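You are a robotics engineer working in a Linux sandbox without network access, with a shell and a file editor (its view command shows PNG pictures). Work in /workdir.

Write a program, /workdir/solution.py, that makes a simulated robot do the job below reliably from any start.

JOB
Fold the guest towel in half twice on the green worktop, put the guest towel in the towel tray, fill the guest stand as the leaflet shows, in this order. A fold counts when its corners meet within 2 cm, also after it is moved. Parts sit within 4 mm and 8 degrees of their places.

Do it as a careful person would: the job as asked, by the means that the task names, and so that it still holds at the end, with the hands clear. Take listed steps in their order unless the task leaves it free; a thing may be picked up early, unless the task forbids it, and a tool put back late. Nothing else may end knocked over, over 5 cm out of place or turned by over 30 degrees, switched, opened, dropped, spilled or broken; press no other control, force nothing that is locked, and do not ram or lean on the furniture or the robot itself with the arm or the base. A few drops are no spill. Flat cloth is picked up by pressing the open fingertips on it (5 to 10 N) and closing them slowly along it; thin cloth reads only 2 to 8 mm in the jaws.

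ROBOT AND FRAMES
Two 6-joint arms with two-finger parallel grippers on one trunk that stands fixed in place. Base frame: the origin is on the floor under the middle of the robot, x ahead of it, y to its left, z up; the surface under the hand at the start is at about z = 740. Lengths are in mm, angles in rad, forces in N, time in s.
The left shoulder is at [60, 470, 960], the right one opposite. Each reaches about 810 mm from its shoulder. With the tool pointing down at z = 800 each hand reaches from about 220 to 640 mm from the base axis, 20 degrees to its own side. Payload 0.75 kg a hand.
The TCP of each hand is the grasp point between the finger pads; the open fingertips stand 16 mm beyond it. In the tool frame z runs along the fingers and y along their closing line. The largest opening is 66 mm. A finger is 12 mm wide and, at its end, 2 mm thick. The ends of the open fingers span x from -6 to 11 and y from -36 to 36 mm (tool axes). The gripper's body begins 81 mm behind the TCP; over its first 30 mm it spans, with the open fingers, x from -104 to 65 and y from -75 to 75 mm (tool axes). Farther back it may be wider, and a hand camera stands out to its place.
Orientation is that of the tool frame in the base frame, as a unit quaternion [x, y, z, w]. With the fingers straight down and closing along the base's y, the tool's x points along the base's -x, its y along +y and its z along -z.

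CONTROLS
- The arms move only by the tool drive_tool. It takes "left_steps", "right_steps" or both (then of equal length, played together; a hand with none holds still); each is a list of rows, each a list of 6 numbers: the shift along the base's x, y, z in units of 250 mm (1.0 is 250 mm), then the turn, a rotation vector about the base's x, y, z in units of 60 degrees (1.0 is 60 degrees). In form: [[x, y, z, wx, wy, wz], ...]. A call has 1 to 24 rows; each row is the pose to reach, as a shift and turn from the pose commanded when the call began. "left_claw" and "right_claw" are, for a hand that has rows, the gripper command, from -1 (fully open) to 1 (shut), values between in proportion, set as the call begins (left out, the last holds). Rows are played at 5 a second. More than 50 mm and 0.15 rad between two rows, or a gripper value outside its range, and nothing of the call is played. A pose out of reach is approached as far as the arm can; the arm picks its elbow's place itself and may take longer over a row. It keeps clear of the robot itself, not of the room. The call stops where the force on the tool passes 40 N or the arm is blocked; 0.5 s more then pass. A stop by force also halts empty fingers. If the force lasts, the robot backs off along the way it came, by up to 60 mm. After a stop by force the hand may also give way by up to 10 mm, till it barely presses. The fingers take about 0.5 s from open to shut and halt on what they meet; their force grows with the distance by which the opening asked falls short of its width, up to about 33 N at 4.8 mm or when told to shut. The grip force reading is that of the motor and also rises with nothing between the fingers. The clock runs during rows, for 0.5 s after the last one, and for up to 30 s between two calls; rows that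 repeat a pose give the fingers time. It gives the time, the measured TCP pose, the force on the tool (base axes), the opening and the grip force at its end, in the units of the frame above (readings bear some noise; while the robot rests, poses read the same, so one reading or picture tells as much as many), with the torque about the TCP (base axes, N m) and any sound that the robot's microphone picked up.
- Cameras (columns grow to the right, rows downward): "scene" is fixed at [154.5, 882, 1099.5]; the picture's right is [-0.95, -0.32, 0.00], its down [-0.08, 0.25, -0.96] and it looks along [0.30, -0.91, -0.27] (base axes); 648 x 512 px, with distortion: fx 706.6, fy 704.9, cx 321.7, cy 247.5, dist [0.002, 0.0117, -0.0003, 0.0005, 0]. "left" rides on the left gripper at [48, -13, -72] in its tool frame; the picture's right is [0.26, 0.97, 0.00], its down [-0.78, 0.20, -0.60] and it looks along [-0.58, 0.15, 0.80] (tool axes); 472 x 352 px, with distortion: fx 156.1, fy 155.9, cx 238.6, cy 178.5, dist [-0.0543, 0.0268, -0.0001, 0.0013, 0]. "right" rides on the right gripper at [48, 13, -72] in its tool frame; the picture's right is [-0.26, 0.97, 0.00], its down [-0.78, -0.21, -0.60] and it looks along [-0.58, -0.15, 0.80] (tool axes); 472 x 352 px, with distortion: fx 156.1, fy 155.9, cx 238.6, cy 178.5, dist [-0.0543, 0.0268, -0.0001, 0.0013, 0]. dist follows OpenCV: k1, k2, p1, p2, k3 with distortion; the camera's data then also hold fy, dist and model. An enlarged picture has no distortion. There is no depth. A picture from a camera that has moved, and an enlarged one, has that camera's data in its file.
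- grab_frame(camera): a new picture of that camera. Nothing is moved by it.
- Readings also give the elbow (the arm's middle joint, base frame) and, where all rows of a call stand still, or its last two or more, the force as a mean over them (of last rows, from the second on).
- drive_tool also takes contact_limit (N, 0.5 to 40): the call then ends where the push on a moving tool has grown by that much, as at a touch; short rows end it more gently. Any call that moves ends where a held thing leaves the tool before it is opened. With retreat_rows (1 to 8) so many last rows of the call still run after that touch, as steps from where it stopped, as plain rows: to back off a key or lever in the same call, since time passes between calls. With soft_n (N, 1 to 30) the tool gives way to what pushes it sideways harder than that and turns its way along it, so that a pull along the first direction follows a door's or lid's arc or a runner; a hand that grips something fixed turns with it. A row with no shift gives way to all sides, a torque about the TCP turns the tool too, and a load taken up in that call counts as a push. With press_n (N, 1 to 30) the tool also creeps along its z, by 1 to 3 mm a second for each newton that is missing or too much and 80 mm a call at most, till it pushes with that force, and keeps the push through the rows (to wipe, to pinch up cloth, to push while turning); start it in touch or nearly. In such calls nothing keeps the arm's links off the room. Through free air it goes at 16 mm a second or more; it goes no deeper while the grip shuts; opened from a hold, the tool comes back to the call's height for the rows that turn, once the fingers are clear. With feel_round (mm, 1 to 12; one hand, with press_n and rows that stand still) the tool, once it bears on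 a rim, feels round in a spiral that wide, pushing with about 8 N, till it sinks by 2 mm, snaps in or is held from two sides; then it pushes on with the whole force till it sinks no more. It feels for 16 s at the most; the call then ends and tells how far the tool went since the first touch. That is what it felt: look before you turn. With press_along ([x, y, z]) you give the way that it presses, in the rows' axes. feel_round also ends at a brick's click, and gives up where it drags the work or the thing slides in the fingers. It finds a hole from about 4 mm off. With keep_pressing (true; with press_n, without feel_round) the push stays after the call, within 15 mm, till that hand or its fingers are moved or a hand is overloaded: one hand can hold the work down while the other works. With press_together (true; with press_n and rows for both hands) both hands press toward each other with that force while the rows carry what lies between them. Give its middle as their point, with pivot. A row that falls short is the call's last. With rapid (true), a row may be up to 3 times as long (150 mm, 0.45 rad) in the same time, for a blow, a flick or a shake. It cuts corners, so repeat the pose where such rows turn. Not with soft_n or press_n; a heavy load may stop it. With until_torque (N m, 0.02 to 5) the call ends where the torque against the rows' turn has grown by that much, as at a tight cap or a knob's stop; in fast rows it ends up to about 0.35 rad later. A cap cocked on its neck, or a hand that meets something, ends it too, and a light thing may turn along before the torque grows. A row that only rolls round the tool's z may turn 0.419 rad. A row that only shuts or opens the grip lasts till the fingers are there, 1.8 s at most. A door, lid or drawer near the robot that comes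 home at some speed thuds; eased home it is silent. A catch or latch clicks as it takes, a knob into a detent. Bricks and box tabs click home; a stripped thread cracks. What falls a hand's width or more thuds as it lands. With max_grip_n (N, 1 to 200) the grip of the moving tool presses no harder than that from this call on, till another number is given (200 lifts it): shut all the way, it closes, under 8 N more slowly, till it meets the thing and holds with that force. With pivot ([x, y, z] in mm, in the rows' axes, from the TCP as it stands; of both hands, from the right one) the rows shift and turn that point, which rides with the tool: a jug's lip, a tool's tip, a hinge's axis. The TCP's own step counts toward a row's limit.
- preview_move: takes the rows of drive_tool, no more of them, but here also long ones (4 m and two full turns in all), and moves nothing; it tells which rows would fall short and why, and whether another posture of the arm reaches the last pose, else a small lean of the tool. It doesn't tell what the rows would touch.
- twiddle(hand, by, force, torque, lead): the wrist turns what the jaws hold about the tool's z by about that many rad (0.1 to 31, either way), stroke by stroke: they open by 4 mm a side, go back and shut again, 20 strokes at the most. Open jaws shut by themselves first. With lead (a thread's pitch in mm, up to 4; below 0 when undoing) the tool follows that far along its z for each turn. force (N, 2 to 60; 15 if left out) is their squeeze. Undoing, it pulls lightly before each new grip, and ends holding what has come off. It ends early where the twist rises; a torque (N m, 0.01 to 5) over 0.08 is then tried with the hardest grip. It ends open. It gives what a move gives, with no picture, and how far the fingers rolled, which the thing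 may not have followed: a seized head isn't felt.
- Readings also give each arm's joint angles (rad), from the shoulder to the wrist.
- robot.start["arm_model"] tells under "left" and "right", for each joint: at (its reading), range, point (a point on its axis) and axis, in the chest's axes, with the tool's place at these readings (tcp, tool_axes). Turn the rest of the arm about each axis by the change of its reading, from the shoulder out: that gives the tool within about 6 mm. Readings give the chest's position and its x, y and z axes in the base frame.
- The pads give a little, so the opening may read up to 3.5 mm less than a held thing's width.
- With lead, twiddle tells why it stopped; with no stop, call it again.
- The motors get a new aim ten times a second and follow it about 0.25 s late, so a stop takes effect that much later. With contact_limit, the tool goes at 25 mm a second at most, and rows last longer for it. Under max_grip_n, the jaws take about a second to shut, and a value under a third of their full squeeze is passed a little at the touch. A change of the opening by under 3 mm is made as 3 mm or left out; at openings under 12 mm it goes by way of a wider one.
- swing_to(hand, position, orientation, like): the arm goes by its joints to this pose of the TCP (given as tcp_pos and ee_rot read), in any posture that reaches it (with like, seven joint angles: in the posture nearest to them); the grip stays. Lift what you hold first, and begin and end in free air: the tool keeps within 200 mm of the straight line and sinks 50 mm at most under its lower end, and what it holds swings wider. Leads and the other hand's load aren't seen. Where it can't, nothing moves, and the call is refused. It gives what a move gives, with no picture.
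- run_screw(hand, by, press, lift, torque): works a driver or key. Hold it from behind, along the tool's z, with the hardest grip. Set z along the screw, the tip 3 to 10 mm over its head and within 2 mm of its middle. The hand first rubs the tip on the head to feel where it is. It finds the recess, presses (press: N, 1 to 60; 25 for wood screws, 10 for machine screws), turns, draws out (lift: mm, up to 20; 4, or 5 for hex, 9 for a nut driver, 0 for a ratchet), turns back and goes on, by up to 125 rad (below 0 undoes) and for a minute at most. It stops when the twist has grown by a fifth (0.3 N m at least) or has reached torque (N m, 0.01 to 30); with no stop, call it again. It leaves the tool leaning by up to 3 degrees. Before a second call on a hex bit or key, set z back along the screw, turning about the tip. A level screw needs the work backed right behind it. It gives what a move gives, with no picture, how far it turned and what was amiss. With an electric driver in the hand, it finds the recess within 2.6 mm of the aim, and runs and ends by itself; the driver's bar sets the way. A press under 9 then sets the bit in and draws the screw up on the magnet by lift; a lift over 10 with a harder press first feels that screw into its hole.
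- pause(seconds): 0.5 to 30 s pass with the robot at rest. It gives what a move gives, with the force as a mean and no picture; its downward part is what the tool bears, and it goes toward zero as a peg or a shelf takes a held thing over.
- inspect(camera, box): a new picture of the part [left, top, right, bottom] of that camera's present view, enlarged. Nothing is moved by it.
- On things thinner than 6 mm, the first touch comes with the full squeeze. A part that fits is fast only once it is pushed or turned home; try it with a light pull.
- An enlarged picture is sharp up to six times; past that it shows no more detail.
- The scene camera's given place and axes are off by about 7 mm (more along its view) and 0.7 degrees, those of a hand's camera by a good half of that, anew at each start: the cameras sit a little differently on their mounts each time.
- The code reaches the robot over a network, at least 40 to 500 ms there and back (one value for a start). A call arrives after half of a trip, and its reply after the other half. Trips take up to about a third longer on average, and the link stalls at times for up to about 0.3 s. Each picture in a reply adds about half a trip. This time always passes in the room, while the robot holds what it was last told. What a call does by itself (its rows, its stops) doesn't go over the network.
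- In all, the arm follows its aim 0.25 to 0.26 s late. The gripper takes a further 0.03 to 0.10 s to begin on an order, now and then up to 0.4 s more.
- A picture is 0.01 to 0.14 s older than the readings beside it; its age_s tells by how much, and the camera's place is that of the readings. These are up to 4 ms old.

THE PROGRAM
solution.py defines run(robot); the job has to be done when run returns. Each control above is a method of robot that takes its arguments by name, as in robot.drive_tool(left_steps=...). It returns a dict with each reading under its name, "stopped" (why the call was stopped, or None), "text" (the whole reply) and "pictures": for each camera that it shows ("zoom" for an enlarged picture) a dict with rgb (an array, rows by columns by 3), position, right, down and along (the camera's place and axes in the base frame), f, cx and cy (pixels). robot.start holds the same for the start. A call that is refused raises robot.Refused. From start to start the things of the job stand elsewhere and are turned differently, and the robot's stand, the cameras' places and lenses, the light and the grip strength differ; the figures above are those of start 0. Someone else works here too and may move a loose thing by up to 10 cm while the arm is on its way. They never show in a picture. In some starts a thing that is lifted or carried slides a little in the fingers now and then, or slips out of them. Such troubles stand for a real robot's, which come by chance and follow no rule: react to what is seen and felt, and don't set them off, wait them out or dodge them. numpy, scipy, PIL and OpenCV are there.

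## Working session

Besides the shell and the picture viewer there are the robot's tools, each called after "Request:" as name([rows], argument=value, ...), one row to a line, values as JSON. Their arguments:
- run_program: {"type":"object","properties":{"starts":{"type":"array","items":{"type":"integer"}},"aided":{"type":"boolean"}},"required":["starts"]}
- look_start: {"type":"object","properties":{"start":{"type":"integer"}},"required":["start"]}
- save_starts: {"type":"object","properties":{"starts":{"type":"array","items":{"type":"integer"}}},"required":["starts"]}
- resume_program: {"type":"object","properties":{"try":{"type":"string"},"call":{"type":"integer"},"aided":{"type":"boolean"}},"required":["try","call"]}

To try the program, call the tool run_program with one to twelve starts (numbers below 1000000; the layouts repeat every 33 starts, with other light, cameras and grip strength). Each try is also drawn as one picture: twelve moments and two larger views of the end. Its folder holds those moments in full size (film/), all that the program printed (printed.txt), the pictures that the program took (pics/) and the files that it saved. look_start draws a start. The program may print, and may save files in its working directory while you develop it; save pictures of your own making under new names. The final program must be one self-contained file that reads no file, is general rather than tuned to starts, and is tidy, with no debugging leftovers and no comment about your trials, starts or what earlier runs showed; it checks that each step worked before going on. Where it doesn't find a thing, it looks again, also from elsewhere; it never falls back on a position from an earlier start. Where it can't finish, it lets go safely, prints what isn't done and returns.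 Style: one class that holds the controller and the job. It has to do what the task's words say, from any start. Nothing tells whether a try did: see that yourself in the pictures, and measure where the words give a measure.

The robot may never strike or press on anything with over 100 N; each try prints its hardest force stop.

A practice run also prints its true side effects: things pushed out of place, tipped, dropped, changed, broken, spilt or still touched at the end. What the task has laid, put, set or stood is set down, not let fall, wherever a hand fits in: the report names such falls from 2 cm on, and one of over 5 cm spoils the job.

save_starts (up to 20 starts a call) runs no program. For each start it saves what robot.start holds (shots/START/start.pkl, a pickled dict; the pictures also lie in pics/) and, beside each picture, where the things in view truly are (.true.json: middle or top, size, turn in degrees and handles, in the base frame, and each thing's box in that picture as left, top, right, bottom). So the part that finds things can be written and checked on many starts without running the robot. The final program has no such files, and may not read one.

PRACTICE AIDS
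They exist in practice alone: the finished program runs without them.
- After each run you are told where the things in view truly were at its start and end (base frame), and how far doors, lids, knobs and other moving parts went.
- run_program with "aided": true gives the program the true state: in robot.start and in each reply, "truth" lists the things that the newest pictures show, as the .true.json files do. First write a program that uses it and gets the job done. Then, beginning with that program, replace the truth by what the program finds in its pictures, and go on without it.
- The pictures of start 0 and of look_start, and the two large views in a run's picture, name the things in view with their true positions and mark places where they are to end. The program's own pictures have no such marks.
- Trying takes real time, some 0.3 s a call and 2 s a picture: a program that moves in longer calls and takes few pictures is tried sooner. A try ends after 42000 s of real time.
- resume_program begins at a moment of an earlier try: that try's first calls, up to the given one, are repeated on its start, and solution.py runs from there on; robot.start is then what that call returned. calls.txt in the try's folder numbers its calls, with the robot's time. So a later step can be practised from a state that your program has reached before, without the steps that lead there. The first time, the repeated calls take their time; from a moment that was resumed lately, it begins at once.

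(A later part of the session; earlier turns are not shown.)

View /workdir/view/a.png

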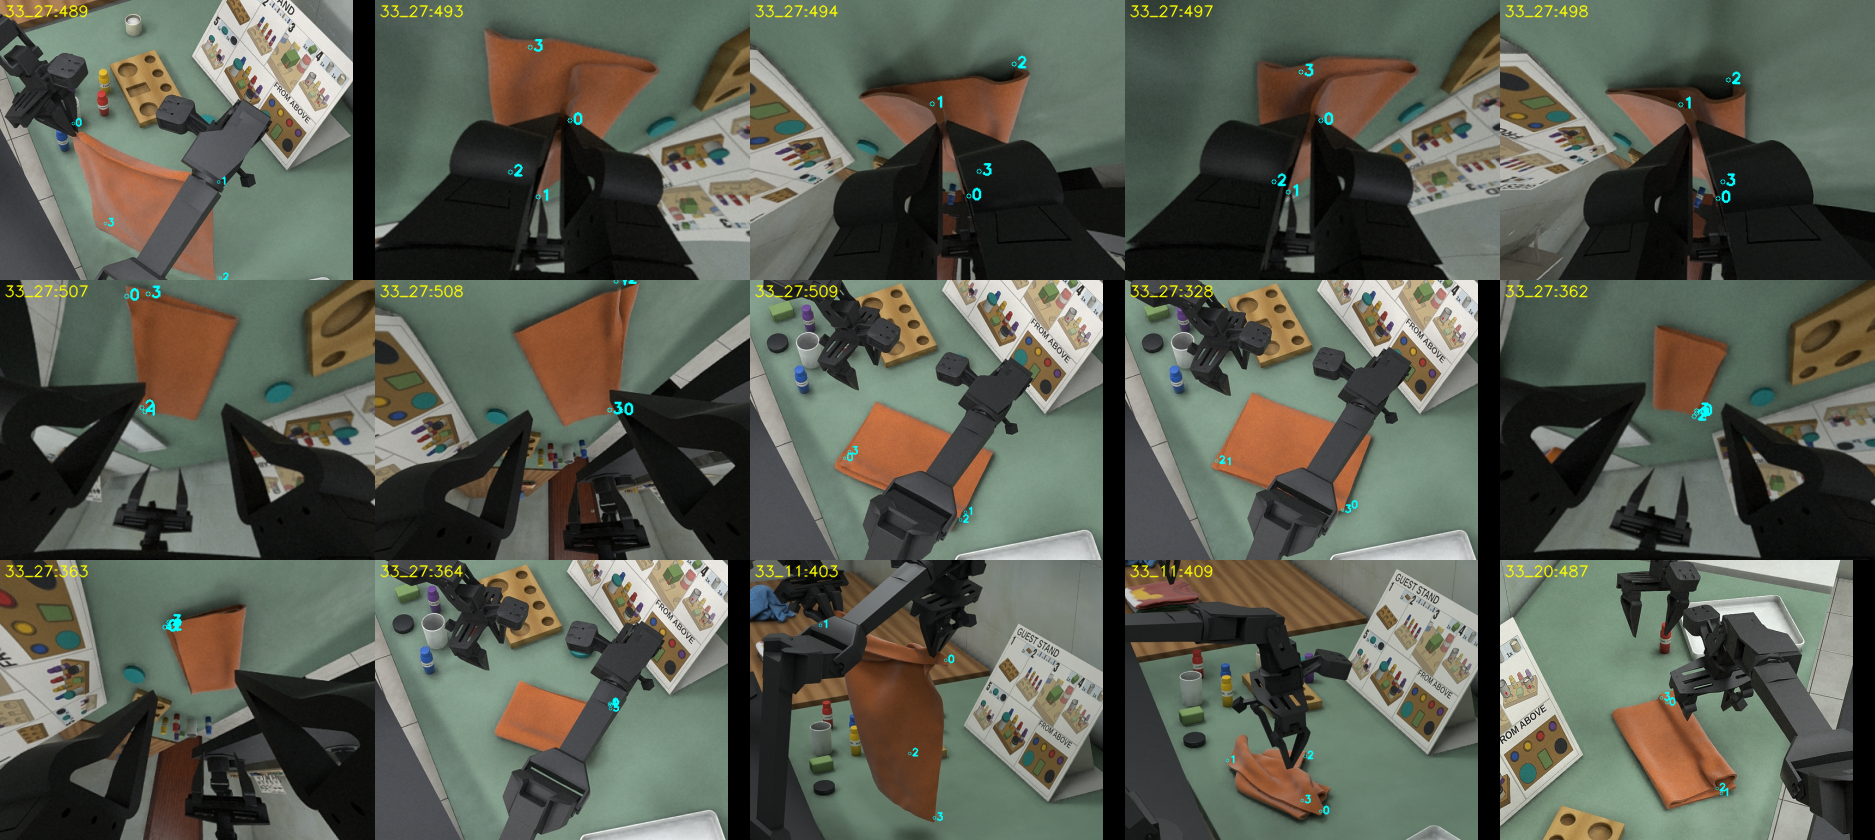

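```bash
cd /workdir; ls src dev; wc -l src/*.py; cat src/00_head.py src/10_motion.py
```

```text
dev:
__pycache__
build.sh
c1.py
c2.py
d1.py
e.py
e1.py
e2.py
e3.py
ed.py
edges.pkl
f1.py
fr.pkl
g1.py
g2.py
g3.py
h.py
hc.py
held.pkl
hf.py
hs.py
hv.py
job.py
k2.py
k3.py
kin.py
lay.py
lib0.py
m.py
mont.py
mv.py
o.sh
old24.py
ov.py
p1.py
p2.py
pnp.py
ps.py
q.py
r1.py
rp.py
s1.py
sl.py
sol26.py
sol28.py
src_v1
t.sh
t1.py
t10.py
t11.py
t12.py
t13.py
t2.py
t3.py
t4.py
t5.py
t6.py
t7.py
t8.py
t9.py
tl.py
u.py
v1.py
v2.py
v3.py
v4.py
v5.py
var.txt
w1.py
w2.py

src:
00_head.py
10_motion.py
20_vision.py
30_survey.py
40_cloth_vision.py
50_parts.py
60_towel.py
  214 src/00_head.py
  254 src/10_motion.py
  387 src/20_vision.py
   92 src/30_survey.py
  133 src/40_cloth_vision.py
  262 src/50_parts.py
  403 src/60_towel.py
 1745 total
"""Folds the guest towel twice, lays it in the tray and fills the guest stand."""
import re
from types import SimpleNamespace as Bag

import cv2
import numpy as np
from scipy import ndimage
from scipy.spatial.transform import Rotation

Trouble = RuntimeError         # a step that didn't work and may be tried again

HANDS = ("left", "right")
SIDES = {"left": 1, "right": -1}
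OTHER = {"left": "right", "right": "left"}
UP = np.array([0.0, 0.0, 1.0])
TABLE = 740.0                  # height of the worktop
CLOTH = TABLE + 4.0            # height of the towel lying flat

# The towel, and how it is handled
LONG, SHORT = 400.0, 280.0
INSET = 22.0                   # from a corner to where the fingers take a hem
HANGERS = {hand: np.array([385.0, 80.0 * side, 1385.0]) for hand, side in SIDES.items()}  # where it is let hang

# The arm
JOINTS = [0, 1, 3, 4, 5, 6]    # the readings that belong to real joints
HAND_LENGTH = 200.0            # wrist to TCP
ARM_LENGTH = 606.0             # shoulder to wrist, stretched
ARM_REACH = 582.0              # the part of that which is used
TIP = 16.0                     # fingertips beyond the TCP
OPEN = 66.0
JOINT_PLAY = np.array([2.0, 19.0, 6.0, 2.2, 1.5, 1.5]) / 1000
TILTS = np.arange(0, 0.8, 0.11)  # leans with which a part may be held
ASIDE = (0, 1.2, 1.6, 1.6, 2.2, 2.2, 2.2)  # how far from the aim a part is tried, one time after the other
PART_GRIP, FULL_GRIP = 22, 200
BEAM_FRONT, BEAM_TOP = 178.0, 872.0  # the robot's low crossbeam, with a margin

# How far the readings may be from the truth. For an arm: joint offsets, sag of shoulder, elbow and wrist,
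# shift and turn of the hand, shift of the base. For the scene camera: shift and turn.
ARM_DOUBT = np.r_[.012, .02, .03, .03, .05, .04, .015, .015, .03, 2.5, 1.5, 1.5, .007, .007, .007, 2, 2, 2]
SCENE_DOUBT = np.r_[6, 6, 6, .009, .009, .009]
CAMERA_SLOTS = {"left": np.arange(18), "right": np.arange(18, 36), "scene": np.arange(36, 42)}

# Colours, as stretches of (log red/green, log blue/green) measured from the worktop's green
COLOURS = {
    "green": ((-.04, -.04), (.01, .01)), "pale": ((.14, .17), (.18, -.01)), "lime": ((-.02, -.24), (-.1, -.5)),
    "teal": ((-.35, .14), (-1.1, .14)), "blue": ((-.05, .45), (-.55, .78)), "purple": ((.32, .45), (.6, .85)),
    "red": ((.75, .04), (1.4, -.08)), "orange": ((.56, -.1), (.85, -.6)), "wood": ((.36, -.28), (.55, -.85)),
    "yellow": ((.28, -.6), (.42, -1.8)),
}
LABEL = {name: i for i, name in enumerate([*COLOURS, "dark", "hidden"])}

# The view from above: its corner, its cells and their size
MAP_CORNER, MAP_SHAPE, CELL = np.array([90.0, -900.0]), (400, 840), 2.0
MAP_POINTS = np.indices(MAP_SHAPE).transpose(1, 2, 0) * CELL + MAP_CORNER

# Where the left and the right hand look from: place, yaw and tilt
SURVEY = [
    (((410, 370, 980), 0.3, 0.45), ((370, -90, 990), 0.7, 0.35)),
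    (((340, 90, 980), -0.7, 0.35), ((440, -400, 980), -0.2, 0.5)),
    (((320, 220, 970), -0.1, 0.0), ((320, -170, 970), 0.2, 0.0)),
]
FURTHER_LOOKS = [
    (((300, 520, 950), 0.3, 0.0), ((500, -130, 930), 0.9, 0.45)),
    (((500, 150, 930), -0.6, 0.4), ((300, -500, 960), -0.3, 0.0)),
    (((480, 430, 930), -0.5, 0.3), ((290, -30, 930), 0.4, 0.1)),
]


def unit(v):
    v = np.asarray(v, float)
    return v / (np.linalg.norm(v, axis=-1, keepdims=True) + 1e-12)


def length(v):
    return np.linalg.norm(v, axis=-1)


def turn(rotvec):
    return cv2.Rodrigues(np.asarray(rotvec, float))[0]


def rotvec(matrix):
    return Rotation.from_matrix(matrix).as_rotvec()


def heading(angle):
    return np.array([np.cos(angle), np.sin(angle), 0.0])


def bearing(v):
    return np.arctan2(v[1], v[0])


def wrap(angle, period=2 * np.pi):
    return (angle + period / 2) % period - period / 2


def at(xy, z):
    return np.array([xy[0], xy[1], z], float)


def tool_axes(yaw, tilt=0.0, toward=None):
    """Fingers down, camera facing `yaw`, then leaned by `tilt` toward a heading."""
    toward = yaw if toward is None else toward
    return turn(heading(toward - np.pi / 2) * tilt) @ turn(UP * yaw) @ np.diag([-1.0, 1.0, -1.0])


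def ring(z, radius, half=(0, 0), middle=(0, 0)):
    """A level circle, or with `half` a rectangle with rounded corners."""
    angles = (np.arange(32) + 0.5) * np.pi / 16
    spokes = np.c_[np.cos(angles), np.sin(angles)]
    return np.c_[middle + spokes * radius + np.sign(spokes) * half, np.full(32, float(z))]


def solid(low, high, radius, half=(0, 0), top_radius=None, rounding=0.0):
    """Points whose hull is an upright cylinder, cone or box, its lower and upper edges rounded."""
    steps = np.unique(np.array([(0.08, 0.62), (0.62, 0.08)]) * rounding, axis=0)
    return np.vstack([ring(low + rise, radius - inset, half) for rise, inset in steps]
                     + [ring(high - drop, (top_radius or radius) - inset, half) for drop, inset in steps[::-1]])


def project(view, points):
    seen = (points - view.pos) @ view.rot.T
    return seen[..., :2] / np.maximum(seen[..., 2:], 5.0) * view.focal + view.centre


def on_level(view, pixels, z):
    """Where the rays through these pixels meet the height z."""
    flat = (np.asarray(pixels, float) - view.centre) / view.focal
    rays = np.concatenate([flat, np.ones_like(flat[..., :1])], -1) @ view.rot
    return view.pos + rays * (z - view.pos[2]) / np.minimum(rays[..., 2:], -1e-3)


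def to_cells(points):
    return (np.asarray(points)[..., :2] - MAP_CORNER) / CELL


def from_cells(cells):
    return np.asarray(cells) * CELL + MAP_CORNER


def sample(image, pixels, smooth=False, outside=0):
    pixels = np.asarray(pixels, np.float32)
    return cv2.remap(image, pixels, None, cv2.INTER_LINEAR if smooth else cv2.INTER_NEAREST,
                     borderMode=cv2.BORDER_CONSTANT, borderValue=outside)


def paint(shape, outlines):
    """A mask of the convex hulls of these sets of (column, row) points."""
    mask = np.zeros(shape, np.uint8)
    for points in outlines:
        hull = cv2.convexHull(np.round(np.clip(points, -4000, 4000) * 8).astype(np.int32))
        cv2.fillConvexPoly(mask, hull, 1, shift=3)
    return mask > 0


def grow(mask, cells):
    return cv2.distanceTransform((~mask).astype(np.uint8), cv2.DIST_L2, 5) <= cells


def largest(mask):
    patches, _ = ndimage.label(mask)
    return mask & (patches == np.argmax(np.r_[0, np.bincount(patches.ravel())[1:]]))


def box_points(xs, ys, zs):
    return np.stack(np.meshgrid(xs, ys, zs), -1).reshape(-1, 3)


FINGER_POINTS = 84


def hand_shape(opening):
    """Points on the fingers, the rail, the camera and the block opposite it, in the tool frame."""
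    across, outside, depth = box_points((-1, 0, 1), (0, 1), np.arange(0, 80, 13.0)).T
    finger = np.c_[across * (6 + 0.36 * depth), opening / 2 + outside * (2.5 + 0.37 * depth), TIP - depth]
    return np.vstack([finger, finger * [1, -1, 1], box_points((-32, 0, 32), np.linspace(-76, 76, 9), -81),
                      box_points((42, 65), (-28, 0, 28), (-60, -85)), box_points((-65, -90, -115), (-27, 0, 27), -92)])


def miniature(colour, x, *blends):
    return dict(colours=[colour], trim=["pale", "dark"], blends=list(blends), glossy=True,
                pieces=[solid(0, 58, 13, rounding=2.6), solid(55, 75, 10.1, rounding=1.4)],
                seat=("stand", x, 39.3, POCKET_FLOOR), pinch=(45, 14))


# The stand's pockets, in its own frame (x to the right, y to the back), and the things on the worktop. The parts
# are listed in the leaflet's order, each with its seat (on what, and where) and its pinch (how high on the part
# and how far up the fingers).
POCKET_FLOOR, STAND_TOP = 8.0, 22.0
POCKETS = [ring(20.4, 13.8, middle=(x, 39.3)) for x in (-78, -26, 26, 78)] + [
    ring(20.4, 25.1, middle=(-68, -27)), ring(20.4, 22.1, middle=(72, -27)), ring(20.4, 3, (14.4, 24.4), (4.3, -27))]
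THINGS = {
    "stand": dict(colours=["wood"], pieces=[solid(0.4, STAND_TOP, 0.5, (103.1, 62.1))], pockets=POCKETS, turns=True,
                  load=["blue", "yellow", "red", "purple", "lime", "pale", "teal", "dark"]),
    "tray": dict(colours=["pale"], pieces=[solid(2.6, 25, 12, (90, 120), 15)], turns=True, load=["orange"]),
    "blue miniature": miniature("blue", -78, "teal"),
    "yellow miniature": miniature("yellow", -26, "wood"),
    "red miniature": miniature("red", 26, "orange"),
    "purple miniature": miniature("purple", 78),
    "soap": dict(colours=["lime"], pieces=[solid(0, 28, 4.6, (11.4, 21.4), rounding=4.6)], turns=True,
                 seat=("stand", 4.3, -27, POCKET_FLOOR), pinch=(24, 5)),
    "tumbler": dict(colours=["pale", "dark"], pieces=[solid(0, 71.6, 23.1, top_radius=25.3)],
                    seat=("stand", -68, -27, POCKET_FLOOR), pinch=(56, 12)),
    "cotton pot": dict(colours=["pale"], trim=["dark"], pieces=[solid(0.2, 41.7, 20.9, top_radius=21.3)],
                       seat=("stand", 72, -27, POCKET_FLOOR), pinch=(31, 9)),
    "tumbler cover": dict(colours=["teal"], pieces=[solid(0.3, 13.7, 28.1, top_radius=28.3)],
                          seat=("tumbler", 0, 0, 62.0), pinch=(9, 4.5)),
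    "pot lid": dict(colours=["dark"], trim=["pale"], pieces=[solid(0, 13.7, 23.8)],
                    seat=("cotton pot", 0, 0, 32.0), pinch=(9, 4.5)),
}
PARTS = [name for name, form in THINGS.items() if "seat" in form]




class Job:
    def __init__(self, robot):
        self.robot = robot
        self.state = robot.start
        self.arms = {hand: self.read_arm(hand) for hand in HANDS}
        self.things = {}
        for i, (name, form) in enumerate(THINGS.items()):
            form = {"trim": [], "blends": [], "load": [], "pockets": [], "turns": False, "glossy": False, **form}
            self.things[name] = Bag(name=name, slots=42 + 3 * i + np.arange(3), base=TABLE, known=False, seated=False, moves=0,
                                    size=np.vstack(form["pieces"]).max(0) + 0.4, **form)
        self.held = {}
        # One estimate for the errors of the readings and the places (x, y, turn) of the things
        doubt = np.r_[ARM_DOUBT, ARM_DOUBT, SCENE_DOUBT, np.ones(3 * len(THINGS))]
        self.estimate, self.spread = np.zeros(len(doubt)), np.diag(doubt ** 2)
        self.green = {}
        self.ground = self.bench = None

    # ------------------------------------------------------------------ kinematics

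    def read_arm(self, hand):
        model = self.robot.start["arm_model"][hand]
        chest = np.array(self.robot.start["chest position"])
        points = np.array(model["point"])[JOINTS] + chest
        return Bag(zero=np.array(model["at"])[JOINTS], points=points, shoulder=points[1],
                   axes=unit(np.array(model["axis"])[JOINTS]), limits=np.array(model["range"])[JOINTS],
                   tcp=np.array(model["tcp"]) + chest, tool=turn(rotvec(np.array(model["tool_axes"]).T)),
                   lag=np.zeros(6), mount=np.zeros(3), looked_from=None)

    def chain(self, hand, q):
        """Pose of the TCP at these joint angles, and its Jacobian."""
        arm = self.arms[hand]
        rot, shift = np.eye(3), np.zeros(3)
        axes, points = np.empty((6, 3)), np.empty((6, 3))
        for i in range(6):
            axes[i], points[i] = rot @ arm.axes[i], rot @ arm.points[i] + shift
            rot = rot @ turn(arm.axes[i] * (q[i] - arm.zero[i]))
            shift = points[i] - rot @ arm.points[i]
        tcp = rot @ arm.tcp + shift
        return tcp, rot @ arm.tool, np.vstack([np.cross(axes, tcp - points).T, axes.T])

    def solve(self, hand, pos, rot, q, chain):
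        q = np.array(q, float)
        for _ in range(25):
            p, r, jac = chain(hand, q)
            scale = np.array([1, 1, 1, 200, 200, 200.0])
            miss = np.r_[pos - p, rotvec(rot @ r.T)] * scale
            if length(miss) < 0.02:
                break
            jac = jac * scale[:, None]
            step = np.linalg.solve(jac.T @ jac + 25 * np.eye(6), jac.T @ miss)
            q += step * min(1.0, 0.3 / np.abs(step).max())
            q[2] = max(q[2], 0.5)
        return q

    def joints(self, hand):
        """The joint readings, sharpened with the finer reading of the TCP."""
        rot = Rotation.from_quat(self.state[hand + "_ee_rot"]).as_matrix()
        q = np.array(self.state[hand + "_joint angles"])[JOINTS]
        p, r, jac = self.chain(hand, q)
        miss = np.array(self.state[hand + "_tcp_pos"]) - p
        return q + jac[:3].T @ np.linalg.solve(jac[:3] @ jac[:3].T + 400 * np.eye(3), miss)

    @staticmethod
    def error_model(rot, jac):
        """The shift and turn of the hand for each of the arm's errors."""
        hinges = jac[:, [1, 2, 4]]
        load = (hinges[2] - 100 * np.cross(hinges[3:].T, rot[:, 2])[:, 2]) / [400, 300, 100]
        return np.hstack([jac, hinges * load, np.kron(np.eye(2), rot), np.eye(6)[:, :3]])

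    def true_chain(self, hand, q):
        pos, rot, jac = self.chain(hand, q)
        error = self.error_model(rot, jac) @ self.estimate[CAMERA_SLOTS[hand]]
        return pos + error[:3], turn(error[3:]) @ rot, jac

    def pose(self, hand):
        return self.true_chain(hand, self.joints(hand))[:2]

    def width(self, hand):
        return self.state[hand + "_gripper_width"]

    def stretch(self, hand, pos, rot):
        return length(pos - HAND_LENGTH * rot[..., 2] - self.arms[hand].shoulder)

    def reaches(self, hand, pos, rot, most=ARM_REACH):
        """Whether the arm gets to these poses, clear of its own shoulder and of the crossbeam."""
        arm = pos - HAND_LENGTH * rot[..., 2] - self.arms[hand].shoulder
        points = pos[..., None, :] + hand_shape(OPEN)[FINGER_POINTS:] @ np.swapaxes(rot, -1, -2)
        return ((length(arm) <= most) & (length(arm[..., :2]) >= 160) & (pos[..., 0] > BEAM_FRONT + 25)
                & ((points[..., 0] > BEAM_FRONT) | (points[..., 2] > BEAM_TOP)).all(-1))

    def wrist_bend(self, hand, pos, rot):
        """How far the tool points below the forearm's line. Near zero the wrist can't steer."""
        arm = pos - HAND_LENGTH * rot[..., 2] - self.arms[hand].shoulder
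        slope = np.arcsin(unit(arm)[..., 2]) - np.arccos(np.minimum(length(arm) / ARM_LENGTH, 1))
        return slope - np.arctan2(rot[..., 2, 2], (rot[..., :2, 2] * unit(arm[..., :2])).sum(-1))

    def outward(self, hand, pos):
        return bearing(pos[:2] - self.arms[hand].shoulder[:2])

    # ------------------------------------------------------------------ motion

    def call(self, control, **arguments):
        reply = getattr(self.robot, control)(**arguments)
        if "clock" in reply:
            self.state = reply
        return reply

    def plan_rows(self, paths, pace):
        """Poses along the waypoints, as many for each hand, at most `pace` mm apart."""
        here = {hand: self.pose(hand) for hand in paths}
        rows = {hand: [] for hand in paths}
        for stage in zip(*paths.values()):
            legs = {}
            for hand, (pos, rot) in zip(paths, stage):
                rot = here[hand][1] if rot is None else rot
                legs[hand] = (*here[hand], pos - here[hand][0], rotvec(rot @ here[hand][1].T))
                here[hand] = (pos, rot)
            count = max(max(length(leg[2]) / pace, length(leg[3]) / 0.11) for leg in legs.values())
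            count = max(1, int(np.ceil(count - 0.05)))
            for hand, (pos, rot, shift, spin) in legs.items():
                rows[hand] += [(pos + shift * k / count, turn(spin * k / count) @ rot) for k in range(1, count + 1)]
        return rows

    def commands(self, hand, poses):
        """Rows for these poses, each joint led by the slack that its friction eats."""
        arm = self.arms[hand]
        q = turned_at = self.joints(hand)
        lag = arm.lag.copy()
        base_pos, base_rot, _ = self.chain(hand, q + lag)
        rows, lags = [], []
        for pos, rot in poses:
            q = self.solve(hand, pos, rot, q, self.true_chain)
            play = JOINT_PLAY.copy()
            play[1] *= 0.3 + 0.7 * length((pos - 140 * rot[:, 2] - arm.shoulder)[:2]) / 480
            moved = np.abs(q - turned_at) > 0.0012
            lag = np.where(moved, np.sign(q - turned_at) * play, lag)
            turned_at = np.where(moved, q, turned_at)
            p, r, _ = self.chain(hand, q + lag)
            rows.append(np.r_[(p - base_pos) / 250, rotvec(r @ base_rot.T) / np.radians(60)])
            lags.append(lag)
        return np.array(rows), lags

    def follow(self, paths, pace=30.0, hold=0, grip=None, **options):
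        """Moves one or both hands through true poses."""
        poses = self.plan_rows(paths, pace)
        poses = {hand: rows + rows[-1:] * hold for hand, rows in poses.items()}
        while True:
            planned = {hand: self.commands(hand, rows[:20]) for hand, rows in poses.items()}
            steps = np.stack([np.vstack([np.zeros(6), rows]) for rows, _ in planned.values()])
            gaps = np.diff(steps, axis=1)
            parts = np.ceil(np.maximum(length(gaps[..., :3]) * 250 / 48, length(gaps[..., 3:]) * np.radians(60) / 0.14)
                            .max(0) + 1e-6).astype(int)
            used = max(1, int((np.cumsum(parts) <= 24).sum()))
            arguments = dict(options)
            for hand, rows in zip(planned, steps):
                rows = [rows[i] + (rows[i + 1] - rows[i]) * (k + 1) / parts[i] for i in range(used) for k in range(parts[i])]
                arguments[hand + "_steps"] = np.round(rows[:24], 5).tolist()
                if grip and hand in grip:
                    arguments[hand + "_claw"] = float(np.clip(1 - 2 * grip[hand] / OPEN, -1, 1))
            reply = self.call("drive_tool", **arguments)
            short = re.search(r"out of reach.*?row (\d+).*?short by ([\d.]+) mm.*", reply["text"])
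            if short:
                used = min(used, int((np.cumsum(parts) < int(short[1])).sum()) + 1)
            for hand in planned:
                self.arms[hand].lag = np.zeros(6) if reply["stopped"] or short else planned[hand][1][used - 1]
            poses = {hand: rows[used:] for hand, rows in poses.items()}
            if reply["stopped"] or short and float(short[2]) > (30 if poses[hand] else 15):
                raise Trouble(reply["stopped"] or "a pose is out of reach")
            if not poses[hand]:
                return

    def move(self, hand, *waypoints, rot=None, grip=None, **options):
        self.follow({hand: [(np.array(p, float), rot) for p in waypoints]},
                    grip=None if grip is None else {hand: grip}, **options)

    def route(self, hand, pos, rot, height):
        """Waypoints up to a height, across and down to a pose, round the shoulder and within the wrist's roll."""
        start, start_rot = self.pose(hand)
        ends = [(at(start, max(start[2], height)), start_rot), (at(pos, max(pos[2], height)), rot)]
        middle = (ends[0][0] + ends[1][0]) / 2
        middle[0] = max(middle[0], min(320, middle[0] + 0.3 * length(start - pos)))
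        yaws, tilts = [], []
        for p, r in ends:
            yaws.append(wrap(bearing(r[:, 1] + np.cross(UP, -r[:, 0])) - np.pi / 2 - self.outward(hand, p)))
            tilts.append(np.arccos(-r[2, 2]))
        if abs(yaws[0] - yaws[1]) > 1.2:
            half_way = tool_axes(self.outward(hand, middle) + np.mean(yaws), np.mean(tilts))
        else:
            half_way = turn(rotvec(rot @ start_rot.T) / 2) @ start_rot
        stages = [(ends[0], height - start[2] > 3), ((middle, half_way), length(start - pos) > 60 or abs(yaws[0] - yaws[1]) > 1.2),
                  (ends[1], height - pos[2] > 3), ((pos, rot), True)]
        return [self.within_reach(hand, *stage) for stage, needed in stages if needed]

    def within_reach(self, hand, pos, rot):
        """The pose, leaned outward about the TCP as far as the arm needs."""
        axis = np.cross(heading(self.outward(hand, pos)), UP)
        for lean in np.arange(0, 1.3, 0.03):
            if self.stretch(hand, pos, turn(axis * lean) @ rot) <= ARM_REACH + 8:
                break
        return pos, turn(axis * lean) @ rot

    def travel(self, goals, height=TABLE + 130, hold=2, **options):
        height = max([height] + [TABLE + 105 + held.thing.pinch[0] for held in self.held.values()])
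        routes = {hand: self.route(hand, *goal, height) for hand, goal in goals.items()}
        count = max(map(len, routes.values()))
        self.follow({hand: way + way[-1:] * (count - len(way)) for hand, way in routes.items()},
                    **{"pace": 45, "hold": hold, **options})

    def rest(self, *hands):
        """Takes the hands out of the way, each to its own side."""
        goals = {hand: (np.array([290, 430 * SIDES[hand], 1000.0]), tool_axes(0, 0.1)) for hand in hands}
        goals = {hand: goal for hand, goal in goals.items() if length(goal[0] - self.pose(hand)[0]) > 25}
        if goals:
            self.travel(goals, grip={hand: OPEN for hand in goals if hand not in self.held})

    def nudged(self, hand, pos, rot, beyond):
        """A pose close to a nearby one that spares the big joints small moves, in which they would stick and jump.

        The wrist makes up for them, so that the point `beyond` mm under the TCP still gets to its place.
        """
        q = self.joints(hand)
        here, here_rot, jac = self.true_chain(hand, q)
        spin, lever, scale = rotvec(rot @ here_rot.T), -beyond * UP, np.array([1, 1, 0.3, 35, 35, 35])
        miss = np.r_[pos - here + np.cross(spin, lever), spin] * scale
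        jac = np.vstack([jac[:3] + np.cross(jac[3:].T, lever).T, jac[3:]]) * scale[:, None]
        step = np.linalg.lstsq(jac, miss, 1e-3)[0]
        going_on = step[1] * self.arms[hand].lag[1] > 0
        free = np.abs(step) >= [0.006, 0.0015 if going_on else 0.005, 0.012, 0, 0, 0]
        step[:] = 0
        step[free] = np.linalg.lstsq(jac[:, free], miss, 1e-3)[0]
        return self.true_chain(hand, q + step)[:2]

    def settle(self, goals, within=1.0, tries=3, beyond=TIP, **options):
        """Corrects until the point `beyond` mm under each TCP rests where these poses would have it."""
        for _ in range(tries):
            off = {}
            for hand, (pos, rot) in goals.items():
                here, here_rot = self.pose(hand)
                spin = rotvec(rot @ here_rot.T)
                if length((pos - here - np.cross(spin, beyond * UP)) * [1, 1, 0.4]) > within or length(spin) > 0.05:
                    off[hand] = [self.nudged(hand, pos, rot, beyond) if length(spin) < 0.1 else (pos, rot)]
            if not off:
                return
            self.follow(off, **{"pace": 5, "hold": 1, **options})

    def stay(self, hands, rows=2, grip=None, **options):
        """A call whose rows stand still: for the fingers, or for pressing."""
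        for hand in hands:
            options[hand + "_steps"] = [[0.0] * 6] * rows
            if grip is not None:
                options[hand + "_claw"] = float(np.clip(1 - 2 * grip / OPEN, -1, 1))
        return self.call("drive_tool", **options)
```

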